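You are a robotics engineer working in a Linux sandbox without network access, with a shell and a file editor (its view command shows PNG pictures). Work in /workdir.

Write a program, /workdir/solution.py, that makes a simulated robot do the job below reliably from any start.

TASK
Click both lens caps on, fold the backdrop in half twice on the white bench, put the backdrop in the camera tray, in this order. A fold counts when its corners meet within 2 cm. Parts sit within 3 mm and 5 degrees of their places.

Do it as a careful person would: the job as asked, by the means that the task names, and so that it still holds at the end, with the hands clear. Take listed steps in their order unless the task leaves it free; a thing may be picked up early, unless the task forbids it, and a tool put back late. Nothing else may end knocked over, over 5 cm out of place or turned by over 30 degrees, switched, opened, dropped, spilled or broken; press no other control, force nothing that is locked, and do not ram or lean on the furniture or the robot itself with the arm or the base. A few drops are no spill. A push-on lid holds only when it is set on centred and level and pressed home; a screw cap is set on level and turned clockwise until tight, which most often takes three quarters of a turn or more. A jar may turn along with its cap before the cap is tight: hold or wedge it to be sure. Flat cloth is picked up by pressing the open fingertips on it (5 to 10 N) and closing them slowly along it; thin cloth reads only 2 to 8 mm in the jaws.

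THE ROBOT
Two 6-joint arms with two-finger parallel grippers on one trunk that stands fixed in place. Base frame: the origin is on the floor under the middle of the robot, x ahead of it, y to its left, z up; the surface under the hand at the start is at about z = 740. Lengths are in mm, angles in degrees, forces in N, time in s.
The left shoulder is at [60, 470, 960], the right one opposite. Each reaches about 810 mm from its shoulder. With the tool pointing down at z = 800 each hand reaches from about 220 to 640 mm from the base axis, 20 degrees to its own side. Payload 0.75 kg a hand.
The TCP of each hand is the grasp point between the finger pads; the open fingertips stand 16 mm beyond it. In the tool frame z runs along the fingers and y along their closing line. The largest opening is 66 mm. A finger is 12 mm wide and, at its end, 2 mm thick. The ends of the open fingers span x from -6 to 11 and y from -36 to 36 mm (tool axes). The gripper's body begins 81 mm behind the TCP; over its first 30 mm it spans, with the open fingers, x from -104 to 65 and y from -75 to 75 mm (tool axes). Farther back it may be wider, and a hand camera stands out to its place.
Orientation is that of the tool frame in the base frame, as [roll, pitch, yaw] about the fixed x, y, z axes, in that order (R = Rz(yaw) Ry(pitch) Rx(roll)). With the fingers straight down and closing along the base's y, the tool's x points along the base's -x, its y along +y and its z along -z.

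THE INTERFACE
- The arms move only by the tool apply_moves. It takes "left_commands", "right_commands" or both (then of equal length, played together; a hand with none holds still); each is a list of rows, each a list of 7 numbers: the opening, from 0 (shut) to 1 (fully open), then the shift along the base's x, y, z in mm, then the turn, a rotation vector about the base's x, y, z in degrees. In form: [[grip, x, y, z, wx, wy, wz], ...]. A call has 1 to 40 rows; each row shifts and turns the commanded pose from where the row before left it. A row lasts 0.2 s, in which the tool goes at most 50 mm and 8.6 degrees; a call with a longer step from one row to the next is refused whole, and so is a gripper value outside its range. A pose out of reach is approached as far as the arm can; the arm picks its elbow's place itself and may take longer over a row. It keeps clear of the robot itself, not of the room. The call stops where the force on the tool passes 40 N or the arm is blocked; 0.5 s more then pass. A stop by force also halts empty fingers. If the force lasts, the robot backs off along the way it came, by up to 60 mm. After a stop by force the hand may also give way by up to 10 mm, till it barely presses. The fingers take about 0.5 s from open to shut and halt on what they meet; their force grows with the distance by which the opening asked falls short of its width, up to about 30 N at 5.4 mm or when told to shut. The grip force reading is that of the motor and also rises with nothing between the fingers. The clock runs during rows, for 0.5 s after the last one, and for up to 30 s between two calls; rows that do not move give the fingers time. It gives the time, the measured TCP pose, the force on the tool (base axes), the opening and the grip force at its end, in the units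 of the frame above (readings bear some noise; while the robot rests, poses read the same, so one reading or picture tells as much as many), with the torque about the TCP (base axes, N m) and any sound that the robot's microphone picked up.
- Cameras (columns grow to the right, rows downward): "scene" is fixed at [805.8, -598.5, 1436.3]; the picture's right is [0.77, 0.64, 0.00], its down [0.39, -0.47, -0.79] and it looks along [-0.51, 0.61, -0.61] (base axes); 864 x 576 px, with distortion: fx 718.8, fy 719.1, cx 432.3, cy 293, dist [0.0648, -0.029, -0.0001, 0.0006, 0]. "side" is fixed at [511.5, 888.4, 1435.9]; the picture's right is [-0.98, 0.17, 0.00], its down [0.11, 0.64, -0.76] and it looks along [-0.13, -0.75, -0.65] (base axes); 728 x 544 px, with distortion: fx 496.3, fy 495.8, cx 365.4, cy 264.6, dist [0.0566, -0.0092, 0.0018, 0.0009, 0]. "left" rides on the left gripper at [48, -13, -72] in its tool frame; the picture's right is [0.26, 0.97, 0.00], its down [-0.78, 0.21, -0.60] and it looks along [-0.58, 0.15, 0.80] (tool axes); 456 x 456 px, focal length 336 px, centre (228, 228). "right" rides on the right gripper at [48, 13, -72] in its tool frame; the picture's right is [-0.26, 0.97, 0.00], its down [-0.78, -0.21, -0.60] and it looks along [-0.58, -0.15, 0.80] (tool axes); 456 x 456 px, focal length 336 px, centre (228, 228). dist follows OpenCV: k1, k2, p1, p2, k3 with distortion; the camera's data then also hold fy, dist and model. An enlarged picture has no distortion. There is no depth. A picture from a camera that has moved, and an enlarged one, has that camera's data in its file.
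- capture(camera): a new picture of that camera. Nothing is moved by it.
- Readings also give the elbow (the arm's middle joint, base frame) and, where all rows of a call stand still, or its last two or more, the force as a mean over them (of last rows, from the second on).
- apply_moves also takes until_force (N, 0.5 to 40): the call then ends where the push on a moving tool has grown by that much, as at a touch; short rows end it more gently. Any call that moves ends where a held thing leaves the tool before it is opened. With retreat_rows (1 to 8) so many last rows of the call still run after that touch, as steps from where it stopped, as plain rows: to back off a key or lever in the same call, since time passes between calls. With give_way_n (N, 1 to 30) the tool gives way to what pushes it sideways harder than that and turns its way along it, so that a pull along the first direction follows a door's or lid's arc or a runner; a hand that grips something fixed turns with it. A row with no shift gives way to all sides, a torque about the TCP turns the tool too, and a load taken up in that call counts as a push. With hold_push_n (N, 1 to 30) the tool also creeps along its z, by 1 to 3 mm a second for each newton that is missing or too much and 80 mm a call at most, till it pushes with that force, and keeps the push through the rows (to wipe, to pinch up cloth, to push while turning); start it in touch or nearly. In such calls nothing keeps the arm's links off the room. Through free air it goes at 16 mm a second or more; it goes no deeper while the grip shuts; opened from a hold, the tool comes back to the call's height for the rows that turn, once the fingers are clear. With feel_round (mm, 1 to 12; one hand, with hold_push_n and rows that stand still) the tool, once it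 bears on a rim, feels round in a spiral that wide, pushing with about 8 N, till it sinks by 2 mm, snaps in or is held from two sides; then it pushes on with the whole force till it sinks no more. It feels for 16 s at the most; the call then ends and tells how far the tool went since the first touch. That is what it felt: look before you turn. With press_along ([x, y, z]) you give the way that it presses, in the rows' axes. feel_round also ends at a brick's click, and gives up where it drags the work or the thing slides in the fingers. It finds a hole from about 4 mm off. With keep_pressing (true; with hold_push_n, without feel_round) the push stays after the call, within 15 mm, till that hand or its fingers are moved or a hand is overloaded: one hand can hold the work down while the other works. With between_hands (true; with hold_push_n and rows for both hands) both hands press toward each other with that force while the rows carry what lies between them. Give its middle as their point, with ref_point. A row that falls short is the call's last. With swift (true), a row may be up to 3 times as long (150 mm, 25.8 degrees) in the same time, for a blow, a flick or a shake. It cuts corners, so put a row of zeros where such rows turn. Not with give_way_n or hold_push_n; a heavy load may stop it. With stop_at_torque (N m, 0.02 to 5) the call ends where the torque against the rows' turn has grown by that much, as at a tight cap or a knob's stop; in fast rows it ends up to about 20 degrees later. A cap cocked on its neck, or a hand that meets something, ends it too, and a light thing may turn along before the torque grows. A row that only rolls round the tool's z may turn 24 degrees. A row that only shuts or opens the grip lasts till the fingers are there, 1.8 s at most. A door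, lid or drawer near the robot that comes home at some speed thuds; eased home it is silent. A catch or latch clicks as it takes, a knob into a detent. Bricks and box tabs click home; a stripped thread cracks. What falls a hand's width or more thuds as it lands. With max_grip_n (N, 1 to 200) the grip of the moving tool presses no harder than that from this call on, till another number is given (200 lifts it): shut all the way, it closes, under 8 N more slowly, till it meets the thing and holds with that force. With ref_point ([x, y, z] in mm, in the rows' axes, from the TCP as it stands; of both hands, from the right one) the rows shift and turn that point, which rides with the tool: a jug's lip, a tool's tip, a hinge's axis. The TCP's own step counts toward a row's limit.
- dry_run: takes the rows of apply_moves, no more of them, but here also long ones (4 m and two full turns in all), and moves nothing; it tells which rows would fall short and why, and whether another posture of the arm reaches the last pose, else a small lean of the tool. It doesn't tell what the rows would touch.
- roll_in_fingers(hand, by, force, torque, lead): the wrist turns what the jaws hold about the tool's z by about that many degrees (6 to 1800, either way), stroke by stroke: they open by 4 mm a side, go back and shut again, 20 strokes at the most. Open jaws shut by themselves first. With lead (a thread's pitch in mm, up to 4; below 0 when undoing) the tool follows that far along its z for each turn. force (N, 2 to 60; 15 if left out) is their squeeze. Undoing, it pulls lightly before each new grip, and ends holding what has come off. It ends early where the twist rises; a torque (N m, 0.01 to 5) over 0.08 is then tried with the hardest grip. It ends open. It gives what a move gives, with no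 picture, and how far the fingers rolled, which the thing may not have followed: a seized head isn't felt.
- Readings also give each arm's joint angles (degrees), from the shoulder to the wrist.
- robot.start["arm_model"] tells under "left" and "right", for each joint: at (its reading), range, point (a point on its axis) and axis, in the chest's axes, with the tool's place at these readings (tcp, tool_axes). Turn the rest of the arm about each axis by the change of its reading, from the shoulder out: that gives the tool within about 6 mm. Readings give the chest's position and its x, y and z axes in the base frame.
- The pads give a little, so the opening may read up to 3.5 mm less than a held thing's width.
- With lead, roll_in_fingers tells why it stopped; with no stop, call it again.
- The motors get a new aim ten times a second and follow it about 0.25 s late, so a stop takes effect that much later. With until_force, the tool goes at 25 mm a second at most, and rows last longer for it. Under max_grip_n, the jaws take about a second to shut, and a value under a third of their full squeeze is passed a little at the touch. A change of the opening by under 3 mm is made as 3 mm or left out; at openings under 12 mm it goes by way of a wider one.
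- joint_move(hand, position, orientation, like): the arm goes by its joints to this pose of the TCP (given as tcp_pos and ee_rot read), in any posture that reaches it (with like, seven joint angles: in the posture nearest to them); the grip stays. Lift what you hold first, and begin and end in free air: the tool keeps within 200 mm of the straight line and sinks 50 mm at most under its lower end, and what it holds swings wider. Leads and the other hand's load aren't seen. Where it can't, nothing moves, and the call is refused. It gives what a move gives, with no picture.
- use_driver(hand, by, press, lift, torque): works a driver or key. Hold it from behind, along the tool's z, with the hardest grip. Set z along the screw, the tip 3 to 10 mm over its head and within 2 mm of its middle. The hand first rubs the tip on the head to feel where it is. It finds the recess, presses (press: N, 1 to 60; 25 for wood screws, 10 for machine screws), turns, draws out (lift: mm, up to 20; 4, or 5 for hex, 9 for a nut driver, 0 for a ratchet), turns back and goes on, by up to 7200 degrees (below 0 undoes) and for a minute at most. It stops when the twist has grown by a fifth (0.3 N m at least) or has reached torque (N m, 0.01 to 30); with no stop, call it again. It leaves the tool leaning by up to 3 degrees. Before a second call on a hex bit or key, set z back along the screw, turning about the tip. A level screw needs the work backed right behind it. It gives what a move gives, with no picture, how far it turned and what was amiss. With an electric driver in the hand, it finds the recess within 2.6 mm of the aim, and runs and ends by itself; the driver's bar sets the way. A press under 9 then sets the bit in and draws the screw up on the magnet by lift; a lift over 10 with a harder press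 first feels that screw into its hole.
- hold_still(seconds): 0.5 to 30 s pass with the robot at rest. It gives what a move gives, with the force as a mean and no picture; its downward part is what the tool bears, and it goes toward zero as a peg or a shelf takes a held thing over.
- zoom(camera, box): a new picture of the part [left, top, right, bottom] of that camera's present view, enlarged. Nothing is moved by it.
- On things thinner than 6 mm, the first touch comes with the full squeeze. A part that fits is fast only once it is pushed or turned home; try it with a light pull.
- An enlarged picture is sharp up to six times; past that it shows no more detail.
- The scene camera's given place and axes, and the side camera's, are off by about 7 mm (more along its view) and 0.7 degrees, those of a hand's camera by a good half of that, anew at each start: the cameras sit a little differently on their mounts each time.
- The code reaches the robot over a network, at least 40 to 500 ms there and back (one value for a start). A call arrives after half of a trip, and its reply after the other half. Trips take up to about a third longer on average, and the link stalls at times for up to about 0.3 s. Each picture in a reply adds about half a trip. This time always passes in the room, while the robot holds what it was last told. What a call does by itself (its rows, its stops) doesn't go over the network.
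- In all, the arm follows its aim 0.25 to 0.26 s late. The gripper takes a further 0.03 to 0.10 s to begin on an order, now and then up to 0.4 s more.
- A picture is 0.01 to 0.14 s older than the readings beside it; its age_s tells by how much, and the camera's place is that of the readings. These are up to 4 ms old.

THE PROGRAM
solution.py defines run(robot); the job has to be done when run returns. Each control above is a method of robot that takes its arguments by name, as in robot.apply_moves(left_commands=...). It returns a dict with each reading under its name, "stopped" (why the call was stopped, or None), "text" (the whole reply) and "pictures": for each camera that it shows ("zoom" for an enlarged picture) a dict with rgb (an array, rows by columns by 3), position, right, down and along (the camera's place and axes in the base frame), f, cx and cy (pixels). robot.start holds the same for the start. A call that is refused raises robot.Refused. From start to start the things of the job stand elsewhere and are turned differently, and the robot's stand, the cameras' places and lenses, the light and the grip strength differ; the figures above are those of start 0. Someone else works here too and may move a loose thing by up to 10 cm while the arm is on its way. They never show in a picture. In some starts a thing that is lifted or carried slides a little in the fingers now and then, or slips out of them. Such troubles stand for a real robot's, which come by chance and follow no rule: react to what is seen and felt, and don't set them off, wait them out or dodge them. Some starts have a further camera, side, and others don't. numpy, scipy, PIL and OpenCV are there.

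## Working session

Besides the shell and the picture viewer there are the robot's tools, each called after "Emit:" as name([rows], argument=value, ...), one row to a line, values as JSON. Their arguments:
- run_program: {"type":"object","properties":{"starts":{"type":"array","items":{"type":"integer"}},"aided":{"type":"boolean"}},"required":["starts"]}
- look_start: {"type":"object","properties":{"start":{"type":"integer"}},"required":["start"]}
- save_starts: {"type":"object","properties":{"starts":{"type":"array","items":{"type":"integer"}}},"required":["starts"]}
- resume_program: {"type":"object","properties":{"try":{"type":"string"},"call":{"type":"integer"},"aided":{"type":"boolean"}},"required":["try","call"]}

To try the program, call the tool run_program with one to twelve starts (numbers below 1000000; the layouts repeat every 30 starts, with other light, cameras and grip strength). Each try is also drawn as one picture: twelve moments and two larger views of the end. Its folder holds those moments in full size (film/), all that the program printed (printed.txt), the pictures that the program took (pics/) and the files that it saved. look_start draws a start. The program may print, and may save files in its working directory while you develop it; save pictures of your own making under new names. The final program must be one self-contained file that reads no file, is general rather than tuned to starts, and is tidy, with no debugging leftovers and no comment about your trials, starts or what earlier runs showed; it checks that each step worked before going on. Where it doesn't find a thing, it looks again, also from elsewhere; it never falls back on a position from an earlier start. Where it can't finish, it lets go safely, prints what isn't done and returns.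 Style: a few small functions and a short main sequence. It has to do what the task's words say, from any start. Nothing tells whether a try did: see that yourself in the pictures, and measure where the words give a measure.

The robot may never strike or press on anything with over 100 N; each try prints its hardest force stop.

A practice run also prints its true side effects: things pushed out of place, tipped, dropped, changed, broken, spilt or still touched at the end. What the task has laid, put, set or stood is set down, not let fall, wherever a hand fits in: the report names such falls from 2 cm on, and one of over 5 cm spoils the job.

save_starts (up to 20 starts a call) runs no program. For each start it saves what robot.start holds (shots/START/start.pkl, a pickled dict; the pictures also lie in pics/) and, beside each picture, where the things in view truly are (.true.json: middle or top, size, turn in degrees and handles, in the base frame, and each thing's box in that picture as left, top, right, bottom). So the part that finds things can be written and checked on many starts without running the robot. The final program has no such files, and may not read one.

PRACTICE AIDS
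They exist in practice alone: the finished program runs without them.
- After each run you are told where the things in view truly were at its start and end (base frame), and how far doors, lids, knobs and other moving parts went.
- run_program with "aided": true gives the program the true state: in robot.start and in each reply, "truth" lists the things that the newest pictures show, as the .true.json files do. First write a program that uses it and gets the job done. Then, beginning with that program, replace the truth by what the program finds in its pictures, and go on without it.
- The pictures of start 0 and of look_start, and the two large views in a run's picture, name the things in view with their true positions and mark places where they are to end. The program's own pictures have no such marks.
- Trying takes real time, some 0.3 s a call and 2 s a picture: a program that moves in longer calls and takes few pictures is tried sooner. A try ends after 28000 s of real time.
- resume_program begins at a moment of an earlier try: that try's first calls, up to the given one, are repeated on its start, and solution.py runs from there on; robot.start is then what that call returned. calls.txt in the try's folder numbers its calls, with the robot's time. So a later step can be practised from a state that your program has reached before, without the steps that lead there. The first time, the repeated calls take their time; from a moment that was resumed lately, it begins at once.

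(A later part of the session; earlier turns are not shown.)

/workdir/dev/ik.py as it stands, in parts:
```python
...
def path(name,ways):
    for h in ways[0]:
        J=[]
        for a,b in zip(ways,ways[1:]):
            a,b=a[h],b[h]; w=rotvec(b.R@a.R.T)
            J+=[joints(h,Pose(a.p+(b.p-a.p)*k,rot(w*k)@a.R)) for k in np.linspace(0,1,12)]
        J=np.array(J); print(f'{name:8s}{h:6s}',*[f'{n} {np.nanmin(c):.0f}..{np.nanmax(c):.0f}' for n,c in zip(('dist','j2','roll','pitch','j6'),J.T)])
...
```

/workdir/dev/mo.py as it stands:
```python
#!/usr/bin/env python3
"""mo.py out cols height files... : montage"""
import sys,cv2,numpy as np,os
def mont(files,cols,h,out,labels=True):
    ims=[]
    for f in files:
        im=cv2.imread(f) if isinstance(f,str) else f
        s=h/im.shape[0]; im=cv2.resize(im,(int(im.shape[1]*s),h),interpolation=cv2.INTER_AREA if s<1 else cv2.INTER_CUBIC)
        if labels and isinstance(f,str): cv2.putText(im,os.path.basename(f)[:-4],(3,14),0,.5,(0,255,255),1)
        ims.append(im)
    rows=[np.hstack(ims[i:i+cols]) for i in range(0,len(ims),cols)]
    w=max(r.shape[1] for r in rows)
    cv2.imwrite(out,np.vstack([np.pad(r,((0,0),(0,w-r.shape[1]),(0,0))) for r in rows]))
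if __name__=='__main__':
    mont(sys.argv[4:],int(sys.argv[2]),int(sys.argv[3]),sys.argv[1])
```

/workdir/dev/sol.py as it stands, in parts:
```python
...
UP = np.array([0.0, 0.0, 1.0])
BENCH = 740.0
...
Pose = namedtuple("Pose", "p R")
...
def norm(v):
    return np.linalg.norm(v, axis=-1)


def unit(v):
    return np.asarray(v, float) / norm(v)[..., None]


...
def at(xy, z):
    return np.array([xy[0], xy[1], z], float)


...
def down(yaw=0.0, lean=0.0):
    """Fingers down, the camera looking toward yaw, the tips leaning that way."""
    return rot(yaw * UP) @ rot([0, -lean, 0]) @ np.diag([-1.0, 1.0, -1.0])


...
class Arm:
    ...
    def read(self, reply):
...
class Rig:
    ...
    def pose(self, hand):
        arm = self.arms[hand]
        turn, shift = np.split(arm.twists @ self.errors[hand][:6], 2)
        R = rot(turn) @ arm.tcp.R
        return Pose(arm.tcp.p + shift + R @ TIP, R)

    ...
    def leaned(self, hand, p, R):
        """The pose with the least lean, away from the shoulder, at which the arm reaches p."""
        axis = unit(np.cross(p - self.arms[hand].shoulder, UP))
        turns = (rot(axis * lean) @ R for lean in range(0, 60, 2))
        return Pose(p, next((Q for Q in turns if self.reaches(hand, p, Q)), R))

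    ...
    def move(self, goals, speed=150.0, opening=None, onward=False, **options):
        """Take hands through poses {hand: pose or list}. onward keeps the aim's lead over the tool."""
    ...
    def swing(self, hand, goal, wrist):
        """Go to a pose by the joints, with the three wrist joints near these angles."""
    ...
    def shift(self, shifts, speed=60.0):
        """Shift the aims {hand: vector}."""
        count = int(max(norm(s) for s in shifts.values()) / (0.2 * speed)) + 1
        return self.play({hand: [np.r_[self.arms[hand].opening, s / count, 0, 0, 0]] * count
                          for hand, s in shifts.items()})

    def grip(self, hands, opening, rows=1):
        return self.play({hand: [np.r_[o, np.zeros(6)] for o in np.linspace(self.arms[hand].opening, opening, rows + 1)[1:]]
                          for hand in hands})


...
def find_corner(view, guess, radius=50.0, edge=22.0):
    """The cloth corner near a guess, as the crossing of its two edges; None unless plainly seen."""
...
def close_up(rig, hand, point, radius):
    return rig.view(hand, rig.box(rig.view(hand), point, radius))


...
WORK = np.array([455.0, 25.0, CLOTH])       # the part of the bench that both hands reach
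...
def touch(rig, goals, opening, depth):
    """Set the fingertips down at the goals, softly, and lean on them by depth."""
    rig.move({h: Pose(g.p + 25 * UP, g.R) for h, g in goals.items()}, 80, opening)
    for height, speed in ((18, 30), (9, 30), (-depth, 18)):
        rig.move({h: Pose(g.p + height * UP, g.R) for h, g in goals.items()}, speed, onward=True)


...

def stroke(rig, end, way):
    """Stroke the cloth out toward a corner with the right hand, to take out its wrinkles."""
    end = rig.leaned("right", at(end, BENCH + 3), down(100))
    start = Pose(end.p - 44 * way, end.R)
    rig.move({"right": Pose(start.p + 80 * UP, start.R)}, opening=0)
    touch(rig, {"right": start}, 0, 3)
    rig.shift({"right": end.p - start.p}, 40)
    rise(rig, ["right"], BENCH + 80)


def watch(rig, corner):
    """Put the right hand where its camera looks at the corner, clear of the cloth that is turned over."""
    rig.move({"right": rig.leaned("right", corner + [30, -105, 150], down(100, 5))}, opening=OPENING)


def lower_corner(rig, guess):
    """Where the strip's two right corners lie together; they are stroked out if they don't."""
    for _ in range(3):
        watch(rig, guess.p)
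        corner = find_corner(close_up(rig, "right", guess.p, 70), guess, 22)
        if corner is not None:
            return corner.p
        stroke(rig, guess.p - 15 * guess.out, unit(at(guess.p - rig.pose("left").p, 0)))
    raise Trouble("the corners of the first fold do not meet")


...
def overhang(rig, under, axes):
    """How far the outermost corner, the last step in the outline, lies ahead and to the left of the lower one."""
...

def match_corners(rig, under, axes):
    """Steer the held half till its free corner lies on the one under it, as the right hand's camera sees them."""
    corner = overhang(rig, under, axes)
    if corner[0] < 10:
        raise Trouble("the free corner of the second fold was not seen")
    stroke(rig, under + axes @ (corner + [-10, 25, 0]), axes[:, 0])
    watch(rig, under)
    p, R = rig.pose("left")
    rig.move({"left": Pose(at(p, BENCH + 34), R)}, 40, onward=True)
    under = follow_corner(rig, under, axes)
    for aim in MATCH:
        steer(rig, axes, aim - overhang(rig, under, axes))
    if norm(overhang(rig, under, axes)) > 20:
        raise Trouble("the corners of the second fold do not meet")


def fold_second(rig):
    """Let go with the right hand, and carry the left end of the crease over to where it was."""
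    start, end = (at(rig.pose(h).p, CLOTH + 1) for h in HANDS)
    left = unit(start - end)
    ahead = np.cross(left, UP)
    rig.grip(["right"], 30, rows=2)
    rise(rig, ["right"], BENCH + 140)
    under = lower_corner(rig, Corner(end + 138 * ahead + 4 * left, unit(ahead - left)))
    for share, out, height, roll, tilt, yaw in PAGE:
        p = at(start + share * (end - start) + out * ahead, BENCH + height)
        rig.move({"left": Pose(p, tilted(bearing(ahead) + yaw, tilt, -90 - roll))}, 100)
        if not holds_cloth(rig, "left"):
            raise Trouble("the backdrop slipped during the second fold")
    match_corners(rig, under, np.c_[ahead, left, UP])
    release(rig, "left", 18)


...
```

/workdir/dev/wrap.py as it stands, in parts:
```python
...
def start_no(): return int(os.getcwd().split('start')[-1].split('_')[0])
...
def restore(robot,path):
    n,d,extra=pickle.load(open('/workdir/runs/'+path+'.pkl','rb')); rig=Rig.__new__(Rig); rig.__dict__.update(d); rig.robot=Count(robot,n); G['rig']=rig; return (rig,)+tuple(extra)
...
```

Emit:
resume_program(try="069_start152", call=127, aided=true)

```text
start 152: the program ran to its end; ended at 233 s after 71 calls; force stops 0; side effects: backdrop is still touched; picture: runs/094_start152/film.png
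truly, at the start (base frame, mm): lens cap middle [368.0, -241.0, 747.0], turned -97.0 degrees; lens cap middle [296.0, -319.0, 747.0], turned -55.0 degrees; backdrop middle [495.0, 29.0, 751.0], its own corners [[350.0, 154.0, 741.0], [403.0, -125.0, 741.0], [639.0, -96.0, 741.0], [592.0, 188.0, 741.0]], 53% lying open; white bench top [595.0, 470.0, 740.0], turned -90.0 degrees; backdrop tray top [465.0, 405.0, 744.0], turned -90.0 degrees; camera tray middle [465.0, 405.0, 757.0], turned -90.0 degrees
truly, at the end (base frame, mm): lens cap middle [461.0, -290.0, 821.0], turned -101.0 degrees; lens cap middle [529.0, -290.0, 821.0], turned -56.0 degrees; backdrop middle [484.0, 27.0, 744.0], its own corners [[581.0, 214.0, 741.0], [525.0, -156.0, 741.0], [532.0, -182.0, 742.0], [588.0, 204.0, 743.0]], 50% lying open; white bench top [595.0, 470.0, 740.0], turned -90.0 degrees; backdrop tray top [465.0, 405.0, 744.0], turned -90.0 degrees; camera tray middle [465.0, 405.0, 757.0], turned -90.0 degrees; filter bowl middle [575.0, -630.0, 790.0], turned -90.0 degrees; stack tube middle [525.0, 610.0, 790.0], turned -90.0 degrees; test slug middle [395.0, 640.0, 752.0], turned -90.0 degrees
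first [-20, 22, -16] c2 [544, -176, 757]
  corner None step [ 4. 48.  0.]
 shift(15, -41) [-11, 24, -15] c2 [543, -199, 755]
after [-13, 25, -1] c2 [543, -179, 742]
  corner [-1. -6.  0.] step [ 5. 25.  0.]
 shift(-12, 18) [-13, 25, -1] c2 [544, -158, 742]
 shift(-12, 18) [-13, 24, -1] c2 [537, -137, 742]
 shift(28, -42) [-13, 25, -1] c2 [551, -172, 742]
after [-13, 25, -1] c2 [547, -179, 742]
  corner [ 3. -5.  0.] step [ 5. 25.  0.]
 shift(0, 30) [-15, 23, -2] c2 [564, -144, 743]
 shift(0, 35) [-16, 23, -2] c2 [567, -138, 743]
 shift(3, -70) [-10, 26, 0] c2 [538, -196, 741]
after [-12, 26, 0] c2 [537, -183, 741]
  corner [ -7. -10.   0.] step [ 6. 25.  0.]
 shift(0, 30) [-15, 25, -6] c2 [548, -156, 746]
 shift(0, 30) [-17, 20, -12] c2 [553, -130, 752]
 shift(3, -64) [-10, 25, -3] c2 [537, -186, 743]
after [-10, 25, -1] c2 [532, -182, 742]
  corner [-11.  -9.   0.] step [ 8. 24.  0.]
```

Emit:
resume_program(try="069_start135", call=116, aided=true)

```text
start 135: the program ran to its end; ended at 224 s after 71 calls; force stops 0; side effects: backdrop is still touched; picture: runs/095_start135/film.png
truly, at the start (base frame, mm): lens cap middle [468.0, -151.0, 747.0], turned -68.0 degrees; lens cap middle [386.0, -282.0, 747.0], turned -95.0 degrees; backdrop middle [495.0, 29.0, 751.0], its own corners [[350.0, 154.0, 741.0], [403.0, -125.0, 741.0], [639.0, -96.0, 741.0], [592.0, 188.0, 741.0]], 53% lying open; white bench top [595.0, 470.0, 740.0], turned -90.0 degrees; backdrop tray top [465.0, 405.0, 744.0], turned -90.0 degrees; camera tray middle [465.0, 405.0, 757.0], turned -90.0 degrees
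truly, at the end (base frame, mm): lens cap middle [529.0, -290.0, 821.0], turned -12.0 degrees; lens cap middle [461.0, -290.0, 821.0], turned -100.0 degrees; backdrop middle [493.0, 23.0, 743.0], its own corners [[593.0, 209.0, 741.0], [536.0, -160.0, 741.0], [541.0, -187.0, 742.0], [598.0, 198.0, 743.0]], 49% lying open; white bench top [595.0, 470.0, 740.0], turned -90.0 degrees; backdrop tray top [465.0, 405.0, 744.0], turned -90.0 degrees; camera tray middle [465.0, 405.0, 757.0], turned -90.0 degrees; filter bowl middle [575.0, -630.0, 790.0], turned -90.0 degrees; stack tube middle [525.0, 610.0, 790.0], turned -90.0 degrees; test slug middle [395.0, 640.0, 752.0], turned -90.0 degrees
first [-18, 23, -17] c2 [545, -183, 758]
  corner None step [ 3. 48.  0.]
 shift(15, -41) [-8, 24, -9] c2 [548, -205, 749]
after [-9, 26, -2] c2 [546, -187, 743]
  corner [-4. -7.  0.] step [ 8. 26.  0.]
 shift(-12, 18) [-8, 26, -3] c2 [539, -171, 744]
 shift(-12, 18) [-9, 27, -2] c2 [532, -150, 743]
 shift(28, -42) [-10, 28, 0] c2 [548, -180, 741]
after [-9, 27, -1] c2 [543, -188, 742]
  corner [-6. -9.  0.] step [ 8. 26.  0.]
 shift(0, 30) [-12, 26, -5] c2 [563, -154, 746]
 shift(0, 35) [-14, 25, -5] c2 [570, -137, 746]
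 shift(3, -70) [-7, 27, -1] c2 [543, -197, 742]
after [-8, 27, -2] c2 [541, -189, 743]
  corner [-8. -8.  0.] step [ 8. 25.  0.]
 shift(0, 30) [-13, 26, -5] c2 [558, -161, 745]
 shift(0, 30) [-15, 25, -5] c2 [563, -144, 745]
 shift(3, -64) [-8, 26, -3] c2 [546, -196, 743]
after [-8, 26, -1] c2 [541, -187, 742]
  corner [-8. -7.  0.] step [ 9. 25.  0.]
```

```bash
cd /workdir; python3 - <<'E'
s=open('dev/sol.py').read()
def rep(a,b):
    global s
    assert s.count(a)==1,a
    s=s.replace(a,b)
rep('''def stroke(rig, end, way):
    """Stroke the cloth out toward a corner with the right hand, to take out its wrinkles."""
    end = rig.leaned("right", at(end, BENCH + 3), down(100))
    start = Pose(end.p - 44 * way, end.R)
    rig.move({"right": Pose(start.p + 80 * UP, start.R)}, opening=0)
    touch(rig, {"right": start}, 0, 3)
    rig.shift({"right": end.p - start.p}, 40)
''','''def stroke(rig, end, way, legs=(44,)):
    """Stroke the cloth out toward a corner with the right hand, to take out its wrinkles."""
    end = rig.leaned("right", at(end, BENCH + 3), down(100))
    start = Pose(end.p - sum(legs) * way, end.R)
    rig.move({"right": Pose(start.p + 80 * UP, start.R)}, opening=0)
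    touch(rig, {"right": start}, 0, 3)
    for leg in legs:
        rig.shift({"right": leg * way}, 40)
''')
rep('''    """Where the strip's two right corners lie together; they are stroked out if they don't."""
    for _ in range(3):
        watch(rig, guess.p)
        corner = find_corner(close_up(rig, "right", guess.p, 70), guess, 22)
        if corner is not None:
            return corner.p
        stroke(rig, guess.p - 15 * guess.out, unit(at(guess.p - rig.pose("left").p, 0)))
''','''    """Where the strip's two right corners lie together; if they don't, they are unrolled inward and stroked out."""
    way = unit(at(guess.p - rig.pose("left").p, 0))
    for inset, legs in ((0, ()), (93, (-43, 50)), (15, (44,)), (15, (44,))):
        if legs:
            stroke(rig, guess.p - inset * guess.out, way, legs)
        watch(rig, guess.p)
        corner = find_corner(close_up(rig, "right", guess.p, 70), guess, 22)
        if corner is not None:
            return corner.p
''')
rep('''    ahead = np.cross(left, UP)
    rig.grip(["right"], 30, rows=2)''','''    ahead = np.cross(left, UP)
    axes = np.c_[ahead, left, UP]
    rig.grip(["right"], 30, rows=2)''')
rep('''unit(ahead - left)))
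    for share, out''','''unit(ahead - left)))
    if norm(overhang(rig, under, axes)) > 20:
        print("The lowest corner lies tucked under, over 2 cm from the one above it; going on, as carrying may draw it out.")
    for share, out''')
rep("match_corners(rig, under, np.c_[ahead, left, UP])","match_corners(rig, under, axes)")
open('dev/sol.py','w').write(s)
E
cp dev/sol.py dev/sol_096.py
cat > solution.py <<'E'
import sys; sys.path.insert(0,'/workdir/dev')
from wrap import *
def run(robot):
    rig,=restore(robot,'069_start%d/lay1'%start_no())
    sol.fold_second(rig)
    rig.swing("left", Pose(WORK + [-75, 125, 230], down(-30)), (0, 80, 0))
    print([l for l in open('log.txt') if l.startswith(('REP folded','LOW','EVENT'))], [l[:16] for l in open('log.txt') if l.startswith('OVER')][:1])
E
```

```text
(no output)
```

Emit:
resume_program(try="069_start152", call=127, aided=true)

```text
start 152: the program ran to its end; ended at 221 s after 57 calls; force stops 0; side effects: none; picture: runs/096_start152/film.png
truly, at the start (base frame, mm): lens cap middle [368.0, -241.0, 747.0], turned -97.0 degrees; lens cap middle [296.0, -319.0, 747.0], turned -55.0 degrees; backdrop middle [495.0, 29.0, 751.0], its own corners [[350.0, 154.0, 741.0], [403.0, -125.0, 741.0], [639.0, -96.0, 741.0], [592.0, 188.0, 741.0]], 53% lying open; white bench top [595.0, 470.0, 740.0], turned -90.0 degrees; backdrop tray top [465.0, 405.0, 744.0], turned -90.0 degrees; camera tray middle [465.0, 405.0, 757.0], turned -90.0 degrees
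truly, at the end (base frame, mm): lens cap middle [461.0, -290.0, 821.0], turned -101.0 degrees; lens cap middle [529.0, -290.0, 821.0], turned -56.0 degrees; backdrop middle [488.0, -72.0, 745.0], its own corners [[538.0, -181.0, 745.0], [544.0, -174.0, 741.0], [542.0, -182.0, 742.0], [545.0, -177.0, 743.0]], 28% lying open; white bench top [595.0, 470.0, 740.0], turned -90.0 degrees; backdrop tray top [465.0, 405.0, 744.0], turned -90.0 degrees; camera tray middle [465.0, 405.0, 757.0], turned -90.0 degrees; filter bowl middle [575.0, -630.0, 790.0], turned -90.0 degrees
['LOW None [[-26.0, 19.0, -1.0], [-8.0, -5.0, 15.0]]\n', 'LOW [-4. -5.] [[-10.0, -2.0, -1.0], [-12.0, -8.0, -1.0]]\n', 'REP folded 10 [[-5, -4], [1, 4], [-1, -4], [2, 1]] at [542, -182, 742]\n'] ['OVER [0. 0.] [[3']
```

Emit:
resume_program(try="069_start135", call=116, aided=true)

```text
start 135: the program ran to its end; ended at 212 s after 57 calls; force stops 0; side effects: none; picture: runs/097_start135/film.png
truly, at the start (base frame, mm): lens cap middle [468.0, -151.0, 747.0], turned -68.0 degrees; lens cap middle [386.0, -282.0, 747.0], turned -95.0 degrees; backdrop middle [495.0, 29.0, 751.0], its own corners [[350.0, 154.0, 741.0], [403.0, -125.0, 741.0], [639.0, -96.0, 741.0], [592.0, 188.0, 741.0]], 53% lying open; white bench top [595.0, 470.0, 740.0], turned -90.0 degrees; backdrop tray top [465.0, 405.0, 744.0], turned -90.0 degrees; camera tray middle [465.0, 405.0, 757.0], turned -90.0 degrees
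truly, at the end (base frame, mm): lens cap middle [529.0, -290.0, 821.0], turned -12.0 degrees; lens cap middle [461.0, -290.0, 821.0], turned -100.0 degrees; backdrop middle [498.0, -80.0, 746.0], its own corners [[546.0, -195.0, 741.0], [556.0, -175.0, 741.0], [553.0, -185.0, 742.0], [556.0, -184.0, 743.0]], 27% lying open; white bench top [595.0, 470.0, 740.0], turned -90.0 degrees; backdrop tray top [465.0, 405.0, 744.0], turned -90.0 degrees; camera tray middle [465.0, 405.0, 757.0], turned -90.0 degrees; filter bowl middle [575.0, -630.0, 790.0], turned -90.0 degrees
['LOW None [[-26.0, 13.0, -1.0], [-10.0, -12.0, 16.0]]\n', 'LOW [-4. -1.] [[-5.0, -4.0, -1.0], [-9.0, -11.0, 0.0]]\n', 'REP folded 22 [[-7, -16], [1, 5], [-1, -5], [2, -4]] at [553, -185, 742]\n'] ['OVER [4. 8.] [[7']
```

```bash
cd /workdir; cp dev/sol_096.py solution.py; python3 -c "import solution"
```

```text
(no output)
```

Emit:
run_program(starts=[178,179,180,181,182,183,184,185,186,187,188,189])

```text
start 178: the program ran to its end; ended at 224 s after 185 calls; force stops 0; side effects: none; picture: runs/098_start178/film.png
truly, at the start (base frame, mm): lens cap middle [503.0, -205.0, 747.0], turned -91.0 degrees; lens cap middle [356.0, -198.0, 747.0], turned -123.0 degrees; backdrop middle [495.0, 29.0, 751.0], its own corners [[350.0, 154.0, 741.0], [403.0, -125.0, 741.0], [639.0, -96.0, 741.0], [592.0, 188.0, 741.0]], 53% lying open; white bench top [595.0, 470.0, 740.0], turned -90.0 degrees; backdrop tray top [465.0, 405.0, 744.0], turned -90.0 degrees; camera tray middle [465.0, 405.0, 757.0], turned -90.0 degrees
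truly, at the end (base frame, mm): lens cap middle [461.0, -290.0, 821.0], turned -12.0 degrees; lens cap middle [529.0, -290.0, 821.0], turned -124.0 degrees; backdrop middle [458.0, 399.0, 749.0], its own corners [[529.0, 306.0, 749.0], [534.0, 302.0, 746.0], [535.0, 298.0, 748.0], [537.0, 307.0, 749.0]], 27% lying open; white bench top [595.0, 470.0, 740.0], turned -90.0 degrees; backdrop tray top [465.0, 405.0, 744.0], turned -90.0 degrees; camera tray middle [465.0, 405.0, 757.0], turned -90.0 degrees; stack tube middle [525.0, 610.0, 790.0], turned -90.0 degrees; test slug middle [395.0, 640.0, 752.0], turned -90.0 degrees; tube bridge middle [515.0, 710.0, 763.0], turned -95.0 degrees; test slug middle [375.0, 720.0, 752.0], turned -90.0 degrees; filter bowl middle [575.0, -630.0, 790.0], turned -90.0 degrees
The lens caps are on, and the backdrop lies folded in the camera tray.

start 179: the program ran to its end; ended at 223 s after 186 calls; force stops 0; side effects: none; picture: runs/098_start179/film.png
truly, at the start (base frame, mm): lens cap middle [498.0, -178.0, 747.0], turned -109.0 degrees; lens cap middle [300.0, -213.0, 747.0], turned -57.0 degrees; backdrop middle [495.0, 29.0, 751.0], its own corners [[350.0, 154.0, 741.0], [403.0, -125.0, 741.0], [639.0, -96.0, 741.0], [592.0, 188.0, 741.0]], 53% lying open; white bench top [595.0, 470.0, 740.0], turned -90.0 degrees; backdrop tray top [465.0, 405.0, 744.0], turned -90.0 degrees; camera tray middle [465.0, 405.0, 757.0], turned -90.0 degrees
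truly, at the end (base frame, mm): lens cap middle [461.0, -290.0, 821.0], turned -58.0 degrees; lens cap middle [529.0, -290.0, 821.0], turned -57.0 degrees; backdrop middle [468.0, 398.0, 749.0], its own corners [[545.0, 311.0, 750.0], [544.0, 304.0, 746.0], [546.0, 300.0, 748.0], [550.0, 311.0, 748.0]], 27% lying open; white bench top [595.0, 470.0, 740.0], turned -90.0 degrees; backdrop tray top [465.0, 405.0, 744.0], turned -90.0 degrees; camera tray middle [465.0, 405.0, 757.0], turned -90.0 degrees; stack tube middle [525.0, 610.0, 790.0], turned -90.0 degrees; test slug middle [395.0, 640.0, 752.0], turned -90.0 degrees; tube bridge middle [515.0, 710.0, 763.0], turned -95.0 degrees; test slug middle [375.0, 720.0, 752.0], turned -90.0 degrees; filter bowl middle [575.0, -630.0, 790.0], turned -90.0 degrees
The lens caps are on, and the backdrop lies folded in the camera tray.

start 180: the program ran to its end; ended at 246 s after 185 calls; force stops 0; side effects: none; picture: runs/098_start180/film.png
truly, at the start (base frame, mm): lens cap middle [328.0, -154.0, 747.0], turned -96.0 degrees; lens cap middle [311.0, -340.0, 747.0], turned -103.0 degrees; backdrop middle [495.0, 29.0, 751.0], its own corners [[350.0, 154.0, 741.0], [403.0, -125.0, 741.0], [639.0, -96.0, 741.0], [592.0, 188.0, 741.0]], 53% lying open; white bench top [595.0, 470.0, 740.0], turned -90.0 degrees; backdrop tray top [465.0, 405.0, 744.0], turned -90.0 degrees; camera tray middle [465.0, 405.0, 757.0], turned -90.0 degrees
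truly, at the end (base frame, mm): lens cap middle [529.0, -290.0, 821.0], turned -97.0 degrees; lens cap middle [461.0, -290.0, 821.0], turned -100.0 degrees; backdrop middle [453.0, 402.0, 750.0], its own corners [[519.0, 304.0, 749.0], [530.0, 304.0, 747.0], [527.0, 300.0, 748.0], [528.0, 310.0, 749.0]], 26% lying open; white bench top [595.0, 470.0, 740.0], turned -90.0 degrees; backdrop tray top [465.0, 405.0, 744.0], turned -90.0 degrees; camera tray middle [465.0, 405.0, 757.0], turned -90.0 degrees; stack tube middle [525.0, 610.0, 790.0], turned -90.0 degrees; test slug middle [395.0, 640.0, 752.0], turned -90.0 degrees; test slug middle [375.0, 720.0, 752.0], turned -90.0 degrees; tube bridge middle [515.0, 710.0, 763.0], turned -95.0 degrees; filter bowl middle [575.0, -630.0, 790.0], turned -90.0 degrees
The lens caps are on, and the backdrop lies folded in the camera tray.

start 181: the program ran to its end; ended at 260 s after 196 calls; force stops 0; side effects: none; picture: runs/098_start181/film.png
truly, at the start (base frame, mm): lens cap middle [291.0, -140.0, 747.0], turned -85.0 degrees; lens cap middle [406.0, -206.0, 747.0], turned -119.0 degrees; backdrop middle [495.0, 29.0, 751.0], its own corners [[350.0, 154.0, 741.0], [403.0, -125.0, 741.0], [639.0, -96.0, 741.0], [592.0, 188.0, 741.0]], 53% lying open; white bench top [595.0, 470.0, 740.0], turned -90.0 degrees; backdrop tray top [465.0, 405.0, 744.0], turned -90.0 degrees; camera tray middle [465.0, 405.0, 757.0], turned -90.0 degrees
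truly, at the end (base frame, mm): lens cap middle [529.0, -290.0, 821.0], turned -84.0 degrees; lens cap middle [461.0, -290.0, 821.0], turned -124.0 degrees; backdrop middle [461.0, 400.0, 749.0], its own corners [[530.0, 308.0, 750.0], [539.0, 304.0, 748.0], [535.0, 299.0, 748.0], [535.0, 308.0, 749.0]], 27% lying open; white bench top [595.0, 470.0, 740.0], turned -90.0 degrees; backdrop tray top [465.0, 405.0, 744.0], turned -90.0 degrees; camera tray middle [465.0, 405.0, 757.0], turned -90.0 degrees; stack tube middle [525.0, 610.0, 790.0], turned -90.0 degrees; test slug middle [395.0, 640.0, 752.0], turned -90.0 degrees; test slug middle [375.0, 720.0, 752.0], turned -90.0 degrees; tube bridge middle [515.0, 710.0, 763.0], turned -95.0 degrees; filter bowl middle [575.0, -630.0, 790.0], turned -90.0 degrees
The lens caps are on, and the backdrop lies folded in the camera tray.

start 182: the program ran to its end; ended at 281 s after 186 calls; force stops 0; side effects: none; picture: runs/098_start182/film.png
truly, at the start (base frame, mm): lens cap middle [368.0, -241.0, 747.0], turned -97.0 degrees; lens cap middle [296.0, -319.0, 747.0], turned -55.0 degrees; backdrop middle [495.0, 29.0, 751.0], its own corners [[350.0, 154.0, 741.0], [403.0, -125.0, 741.0], [639.0, -96.0, 741.0], [592.0, 188.0, 741.0]], 53% lying open; white bench top [595.0, 470.0, 740.0], turned -90.0 degrees; backdrop tray top [465.0, 405.0, 744.0], turned -90.0 degrees; camera tray middle [465.0, 405.0, 757.0], turned -90.0 degrees
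truly, at the end (base frame, mm): lens cap middle [461.0, -290.0, 821.0], turned -100.0 degrees; lens cap middle [529.0, -290.0, 821.0], turned -55.0 degrees; backdrop middle [469.0, 394.0, 748.0], its own corners [[518.0, 292.0, 753.0], [518.0, 279.0, 755.0], [516.0, 279.0, 757.0], [520.0, 290.0, 752.0]], 27% lying open; white bench top [595.0, 470.0, 740.0], turned -90.0 degrees; backdrop tray top [465.0, 405.0, 744.0], turned -90.0 degrees; camera tray middle [465.0, 405.0, 757.0], turned -90.0 degrees; stack tube middle [525.0, 610.0, 790.0], turned -90.0 degrees; test slug middle [395.0, 640.0, 752.0], turned -90.0 degrees; test slug middle [375.0, 720.0, 752.0], turned -90.0 degrees; tube bridge middle [515.0, 710.0, 763.0], turned -95.0 degrees; filter bowl middle [575.0, -630.0, 790.0], turned -90.0 degrees
The lens caps are on, and the backdrop lies folded in the camera tray.

start 183: the program ran to its end; ended at 328 s after 226 calls; force stops 0; side effects: none; picture: runs/098_start183/film.png
truly, at the start (base frame, mm): lens cap middle [406.0, -155.0, 747.0], turned -75.0 degrees; lens cap middle [300.0, -248.0, 747.0], turned -113.0 degrees; backdrop middle [495.0, 29.0, 751.0], its own corners [[350.0, 154.0, 741.0], [403.0, -125.0, 741.0], [639.0, -96.0, 741.0], [592.0, 188.0, 741.0]], 53% lying open; white bench top [595.0, 470.0, 740.0], turned -90.0 degrees; backdrop tray top [465.0, 405.0, 744.0], turned -90.0 degrees
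truly, at the end (base frame, mm): lens cap middle [529.0, -290.0, 821.0], turned -147.0 degrees; lens cap middle [461.0, -290.0, 821.0], turned -113.0 degrees; backdrop middle [449.0, 410.0, 750.0], its own corners [[520.0, 313.0, 750.0], [524.0, 315.0, 746.0], [525.0, 313.0, 748.0], [528.0, 319.0, 748.0]], 26% lying open; white bench top [595.0, 470.0, 740.0], turned -90.0 degrees; backdrop tray top [465.0, 405.0, 744.0], turned -90.0 degrees; camera tray middle [465.0, 405.0, 757.0], turned -90.0 degrees; stack tube middle [525.0, 610.0, 790.0], turned -90.0 degrees; test slug middle [395.0, 640.0, 752.0], turned -90.0 degrees; test slug middle [375.0, 720.0, 752.0], turned -90.0 degrees; tube bridge middle [515.0, 710.0, 763.0], turned -95.0 degrees; filter bowl middle [575.0, -630.0, 790.0], turned -90.0 degrees
The lens caps are on, and the backdrop lies folded in the camera tray.

start 184: the program ran to its end; ended at 246 s after 186 calls; force stops 0; side effects: none; picture: runs/098_start184/film.png
truly, at the start (base frame, mm): lens cap middle [350.0, -252.0, 747.0], turned -69.0 degrees; lens cap middle [290.0, -349.0, 747.0], turned -94.0 degrees; backdrop middle [495.0, 29.0, 751.0], its own corners [[350.0, 154.0, 741.0], [403.0, -125.0, 741.0], [639.0, -96.0, 741.0], [592.0, 188.0, 741.0]], 53% lying open; white bench top [595.0, 470.0, 740.0], turned -90.0 degrees; backdrop tray top [465.0, 405.0, 744.0], turned -90.0 degrees; camera tray middle [465.0, 405.0, 757.0], turned -90.0 degrees
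truly, at the end (base frame, mm): lens cap middle [461.0, -290.0, 821.0], turned -76.0 degrees; lens cap middle [529.0, -290.0, 821.0], turned -94.0 degrees; backdrop middle [465.0, 401.0, 749.0], its own corners [[535.0, 306.0, 750.0], [543.0, 308.0, 747.0], [540.0, 300.0, 748.0], [542.0, 309.0, 749.0]], 27% lying open; white bench top [595.0, 470.0, 740.0], turned -90.0 degrees; backdrop tray top [465.0, 405.0, 744.0], turned -90.0 degrees; camera tray middle [465.0, 405.0, 757.0], turned -90.0 degrees; stack tube middle [525.0, 610.0, 790.0], turned -90.0 degrees; test slug middle [395.0, 640.0, 752.0], turned -90.0 degrees; tube bridge middle [515.0, 710.0, 763.0], turned -95.0 degrees; test slug middle [375.0, 720.0, 752.0], turned -90.0 degrees; filter bowl middle [575.0, -630.0, 790.0], turned -90.0 degrees
The lens caps are on, and the backdrop lies folded in the camera tray.

start 185: the program ran to its end; ended at 296 s after 197 calls; force stops 0; side effects: none; picture: runs/098_start185/film.png
truly, at the start (base frame, mm): lens cap middle [324.0, -154.0, 747.0], turned -76.0 degrees; lens cap middle [325.0, -229.0, 747.0], turned -124.0 degrees; backdrop middle [495.0, 29.0, 751.0], its own corners [[350.0, 154.0, 741.0], [403.0, -125.0, 741.0], [639.0, -96.0, 741.0], [592.0, 188.0, 741.0]], 53% lying open; white bench top [595.0, 470.0, 740.0], turned -90.0 degrees; backdrop tray top [465.0, 405.0, 744.0], turned -90.0 degrees; camera tray middle [465.0, 405.0, 757.0], turned -90.0 degrees
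truly, at the end (base frame, mm): lens cap middle [529.0, -290.0, 821.0], turned -78.0 degrees; lens cap middle [461.0, -290.0, 821.0], turned -124.0 degrees; backdrop middle [458.0, 401.0, 750.0], its own corners [[525.0, 306.0, 750.0], [535.0, 305.0, 746.0], [534.0, 303.0, 748.0], [533.0, 309.0, 749.0]], 27% lying open; white bench top [595.0, 470.0, 740.0], turned -90.0 degrees; backdrop tray top [465.0, 405.0, 744.0], turned -90.0 degrees; camera tray middle [465.0, 405.0, 757.0], turned -90.0 degrees; stack tube middle [525.0, 610.0, 790.0], turned -90.0 degrees; test slug middle [395.0, 640.0, 752.0], turned -90.0 degrees; tube bridge middle [515.0, 710.0, 763.0], turned -95.0 degrees; test slug middle [375.0, 720.0, 752.0], turned -90.0 degrees; filter bowl middle [575.0, -630.0, 790.0], turned -90.0 degrees
The lens caps are on, and the backdrop lies folded in the camera tray.

start 186: the program ran to its end; ended at 267 s after 199 calls; force stops 0; side effects: none; picture: runs/098_start186/film.png
truly, at the start (base frame, mm): lens cap middle [403.0, -166.0, 747.0], turned -87.0 degrees; lens cap middle [341.0, -209.0, 747.0], turned -88.0 degrees; backdrop middle [495.0, 29.0, 751.0], its own corners [[350.0, 154.0, 741.0], [403.0, -125.0, 741.0], [639.0, -96.0, 741.0], [592.0, 188.0, 741.0]], 53% lying open; white bench top [595.0, 470.0, 740.0], turned -90.0 degrees; backdrop tray top [465.0, 405.0, 744.0], turned -90.0 degrees; camera tray middle [465.0, 405.0, 757.0], turned -90.0 degrees
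truly, at the end (base frame, mm): lens cap middle [529.0, -290.0, 821.0], turned -145.0 degrees; lens cap middle [461.0, -290.0, 821.0], turned -87.0 degrees; backdrop middle [460.0, 403.0, 750.0], its own corners [[527.0, 309.0, 749.0], [541.0, 307.0, 747.0], [540.0, 307.0, 748.0], [536.0, 314.0, 749.0]], 26% lying open; white bench top [595.0, 470.0, 740.0], turned -90.0 degrees; backdrop tray top [465.0, 405.0, 744.0], turned -90.0 degrees; camera tray middle [465.0, 405.0, 757.0], turned -90.0 degrees; stack tube middle [525.0, 610.0, 790.0], turned -90.0 degrees; test slug middle [395.0, 640.0, 752.0], turned -90.0 degrees; test slug middle [375.0, 720.0, 752.0], turned -90.0 degrees; tube bridge middle [515.0, 710.0, 763.0], turned -95.0 degrees; filter bowl middle [575.0, -630.0, 790.0], turned -90.0 degrees
The lens caps are on, and the backdrop lies folded in the camera tray.

start 187: the program ran to its end; ended at 223 s after 186 calls; force stops 0; side effects: none; picture: runs/098_start187/film.png
truly, at the start (base frame, mm): lens cap middle [380.0, -228.0, 747.0], turned -55.0 degrees; lens cap middle [288.0, -302.0, 747.0], turned -90.0 degrees; backdrop middle [495.0, 29.0, 751.0], its own corners [[350.0, 154.0, 741.0], [403.0, -125.0, 741.0], [639.0, -96.0, 741.0], [592.0, 188.0, 741.0]], 53% lying open; white bench top [595.0, 470.0, 740.0], turned -90.0 degrees; backdrop tray top [465.0, 405.0, 744.0], turned -90.0 degrees; camera tray middle [465.0, 405.0, 757.0], turned -90.0 degrees
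truly, at the end (base frame, mm): lens cap middle [461.0, -290.0, 821.0], turned -55.0 degrees; lens cap middle [529.0, -290.0, 821.0], turned -81.0 degrees; backdrop middle [458.0, 405.0, 749.0], its own corners [[531.0, 311.0, 749.0], [531.0, 306.0, 746.0], [531.0, 304.0, 748.0], [534.0, 313.0, 748.0]], 27% lying open; white bench top [595.0, 470.0, 740.0], turned -90.0 degrees; backdrop tray top [465.0, 405.0, 744.0], turned -90.0 degrees; camera tray middle [465.0, 405.0, 757.0], turned -90.0 degrees; stack tube middle [525.0, 610.0, 790.0], turned -90.0 degrees; test slug middle [395.0, 640.0, 752.0], turned -90.0 degrees; tube bridge middle [515.0, 710.0, 763.0], turned -95.0 degrees; test slug middle [375.0, 720.0, 752.0], turned -90.0 degrees; filter bowl middle [575.0, -630.0, 790.0], turned -90.0 degrees
The lens caps are on, and the backdrop lies folded in the camera tray.

start 188: the program ran to its end; ended at 265 s after 185 calls; force stops 0; side effects: none; picture: runs/098_start188/film.png
truly, at the start (base frame, mm): lens cap middle [495.0, -158.0, 747.0], turned -106.0 degrees; lens cap middle [343.0, -307.0, 747.0], turned -81.0 degrees; backdrop middle [495.0, 29.0, 751.0], its own corners [[350.0, 154.0, 741.0], [403.0, -125.0, 741.0], [639.0, -96.0, 741.0], [592.0, 188.0, 741.0]], 53% lying open; white bench top [595.0, 470.0, 740.0], turned -90.0 degrees; backdrop tray top [465.0, 405.0, 744.0], turned -90.0 degrees
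truly, at the end (base frame, mm): lens cap middle [529.0, -290.0, 821.0], turned -67.0 degrees; lens cap middle [461.0, -290.0, 821.0], turned -81.0 degrees; backdrop middle [468.0, 406.0, 749.0], its own corners [[534.0, 314.0, 750.0], [538.0, 302.0, 747.0], [542.0, 302.0, 749.0], [541.0, 314.0, 749.0]], 27% lying open; white bench top [595.0, 470.0, 740.0], turned -90.0 degrees; backdrop tray top [465.0, 405.0, 744.0], turned -90.0 degrees; camera tray middle [465.0, 405.0, 757.0], turned -90.0 degrees; stack tube middle [525.0, 610.0, 790.0], turned -90.0 degrees; test slug middle [395.0, 640.0, 752.0], turned -90.0 degrees; test slug middle [375.0, 720.0, 752.0], turned -90.0 degrees; tube bridge middle [515.0, 710.0, 763.0], turned -95.0 degrees; filter bowl middle [575.0, -630.0, 790.0], turned -90.0 degrees
The lens caps are on, and the backdrop lies folded in the camera tray.

start 189: the program ran to its end; ended at 238 s after 185 calls; force stops 0; side effects: none; picture: runs/098_start189/film.png
truly, at the start (base frame, mm): lens cap middle [403.0, -171.0, 747.0], turned -74.0 degrees; lens cap middle [357.0, -245.0, 747.0], turned -126.0 degrees; backdrop middle [495.0, 29.0, 751.0], its own corners [[350.0, 154.0, 741.0], [403.0, -125.0, 741.0], [639.0, -96.0, 741.0], [592.0, 188.0, 741.0]], 53% lying open; white bench top [595.0, 470.0, 740.0], turned -90.0 degrees; backdrop tray top [465.0, 405.0, 744.0], turned -90.0 degrees
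truly, at the end (base frame, mm): lens cap middle [529.0, -290.0, 821.0], turned -124.0 degrees; lens cap middle [461.0, -290.0, 821.0], turned -125.0 degrees; backdrop middle [458.0, 399.0, 749.0], its own corners [[522.0, 298.0, 749.0], [527.0, 297.0, 746.0], [525.0, 295.0, 747.0], [526.0, 301.0, 749.0]], 27% lying open; white bench top [595.0, 470.0, 740.0], turned -90.0 degrees; backdrop tray top [465.0, 405.0, 744.0], turned -90.0 degrees; camera tray middle [465.0, 405.0, 757.0], turned -90.0 degrees; stack tube middle [525.0, 610.0, 790.0], turned -90.0 degrees; test slug middle [395.0, 640.0, 752.0], turned -90.0 degrees; test slug middle [375.0, 720.0, 752.0], turned -90.0 degrees; tube bridge middle [515.0, 710.0, 763.0], turned -95.0 degrees; filter bowl middle [575.0, -630.0, 790.0], turned -90.0 degrees
The lens caps are on, and the backdrop lies folded in the camera tray.
```

```bash
cd /workdir && cmp solution.py dev/sol_096.py && echo same && wc -l solution.py && for d in runs/098_start*; do ls $d/film/*.png | tail -1; done; ls runs/098_start182; ls runs/098_start182/film
```

```text
same
925 solution.py
runs/098_start178/film/11_224s.png
runs/098_start179/film/11_223s.png
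runs/098_start180/film/11_246s.png
runs/098_start181/film/11_260s.png
runs/098_start182/film/11_281s.png
runs/098_start183/film/11_328s.png
runs/098_start184/film/11_246s.png
runs/098_start185/film/11_296s.png
runs/098_start186/film/11_267s.png
runs/098_start187/film/11_223s.png
runs/098_start188/film/11_265s.png
runs/098_start189/film/11_238s.png
calls.txt
film
film.png
pics
printed.txt
solution.py
00_0s.png
01_24s.png
02_40s.png
03_59s.png
04_76s.png
05_96s.png
06_114s.png
07_140s.png
08_173s.png
09_206s.png
10_243s.png
11_281s.png
```

```bash
cd /workdir && for d in runs/098_start*; do echo $d $(grep -n joint_move $d/calls.txt | head -3 | cut -c1-80); done; ls dev | head -100
```

```text
runs/098_start178 157:157 180.4 s joint_move
runs/098_start179 158:158 179.6 s joint_move
runs/098_start180 157:157 197.8 s joint_move
runs/098_start181 168:168 211.4 s joint_move
runs/098_start182 158:158 225.0 s joint_move
runs/098_start183 198:198 268.5 s joint_move
runs/098_start184 158:158 194.6 s joint_move
runs/098_start185 169:169 235.0 s joint_move
runs/098_start186 171:171 214.0 s joint_move
runs/098_start187 158:158 179.1 s joint_move
runs/098_start188 157:157 209.2 s joint_move
runs/098_start189 157:157 190.3 s joint_move
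__pycache__
abs.py
cal.pkl
cal.py
cal2.py
cal3.py
caps.py
capsum.py
cloth.py
col.py
core.py
dbg.py
exp2.py
exp3.py
exp4.py
exp5.py
exp6.py
exp_ear.py
fold.py
g.sh
ik.py
lens.py
lib0.py
m_scene_0.png
m_scene_12.png
m_scene_18.png
m_scene_24.png
m_scene_6.png
mo.py
mont.py
ms.py
o.png
o2.png
off_steps.py
over.sh
sol.py
sol_046.py
sol_048.py
sol_049.py
sol_060.py
sol_063.py
sol_064.py
sol_065.py
sol_066.py
sol_067.py
sol_068.py
sol_069.py
sol_070.py
sol_075.py
sol_096.py
steps.pkl
stowx.py
stub.py
t.py
tips.py
tips2.py
tm.py
var.py
wrap.py
```

```bash
cd /workdir && cat dev/stub.py; python3 -c "
from PIL import Image
import glob
for d in sorted(glob.glob('runs/098_start*')):
    print(d, Image.open(sorted(glob.glob(d+'/film/*.png'))[-1]).size, Image.open(d+'/film.png').size)
"; python3 dev/mo.py m.png 4 330 $(for d in runs/098_start*; do ls $d/film/*.png | tail -1; done); ls runs/087*; cat runs/087*/solution.py | head -60; cat runs/087*/printed.txt
```

```text
import sys; sys.path.insert(0,'/workdir/dev')
from wrap import *
def run(robot): full(robot)
runs/098_start178 (640, 400) (1280, 1000)
runs/098_start179 (640, 400) (1280, 1000)
runs/098_start180 (640, 400) (1280, 1000)
runs/098_start181 (640, 400) (1280, 1000)
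runs/098_start182 (640, 400) (1280, 1000)
runs/098_start183 (640, 400) (1280, 1000)
runs/098_start184 (640, 400) (1280, 1000)
runs/098_start185 (640, 400) (1280, 1000)
runs/098_start186 (640, 400) (1280, 1000)
runs/098_start187 (640, 400) (1280, 1000)
runs/098_start188 (640, 400) (1280, 1000)
runs/098_start189 (640, 400) (1280, 1000)
calls.txt
film
film.png
pics
printed.txt
solution.py
import numpy as np
def run(robot):
    for t in robot.capture(camera="scene").get("truth", []):
        if t["name"] == "backdrop":
            c = np.array(t["own_corners"])
            print("SPREAD", np.linalg.norm(c[:, None] - c, axis=2).max().round(1))
SPREAD 13.2
```

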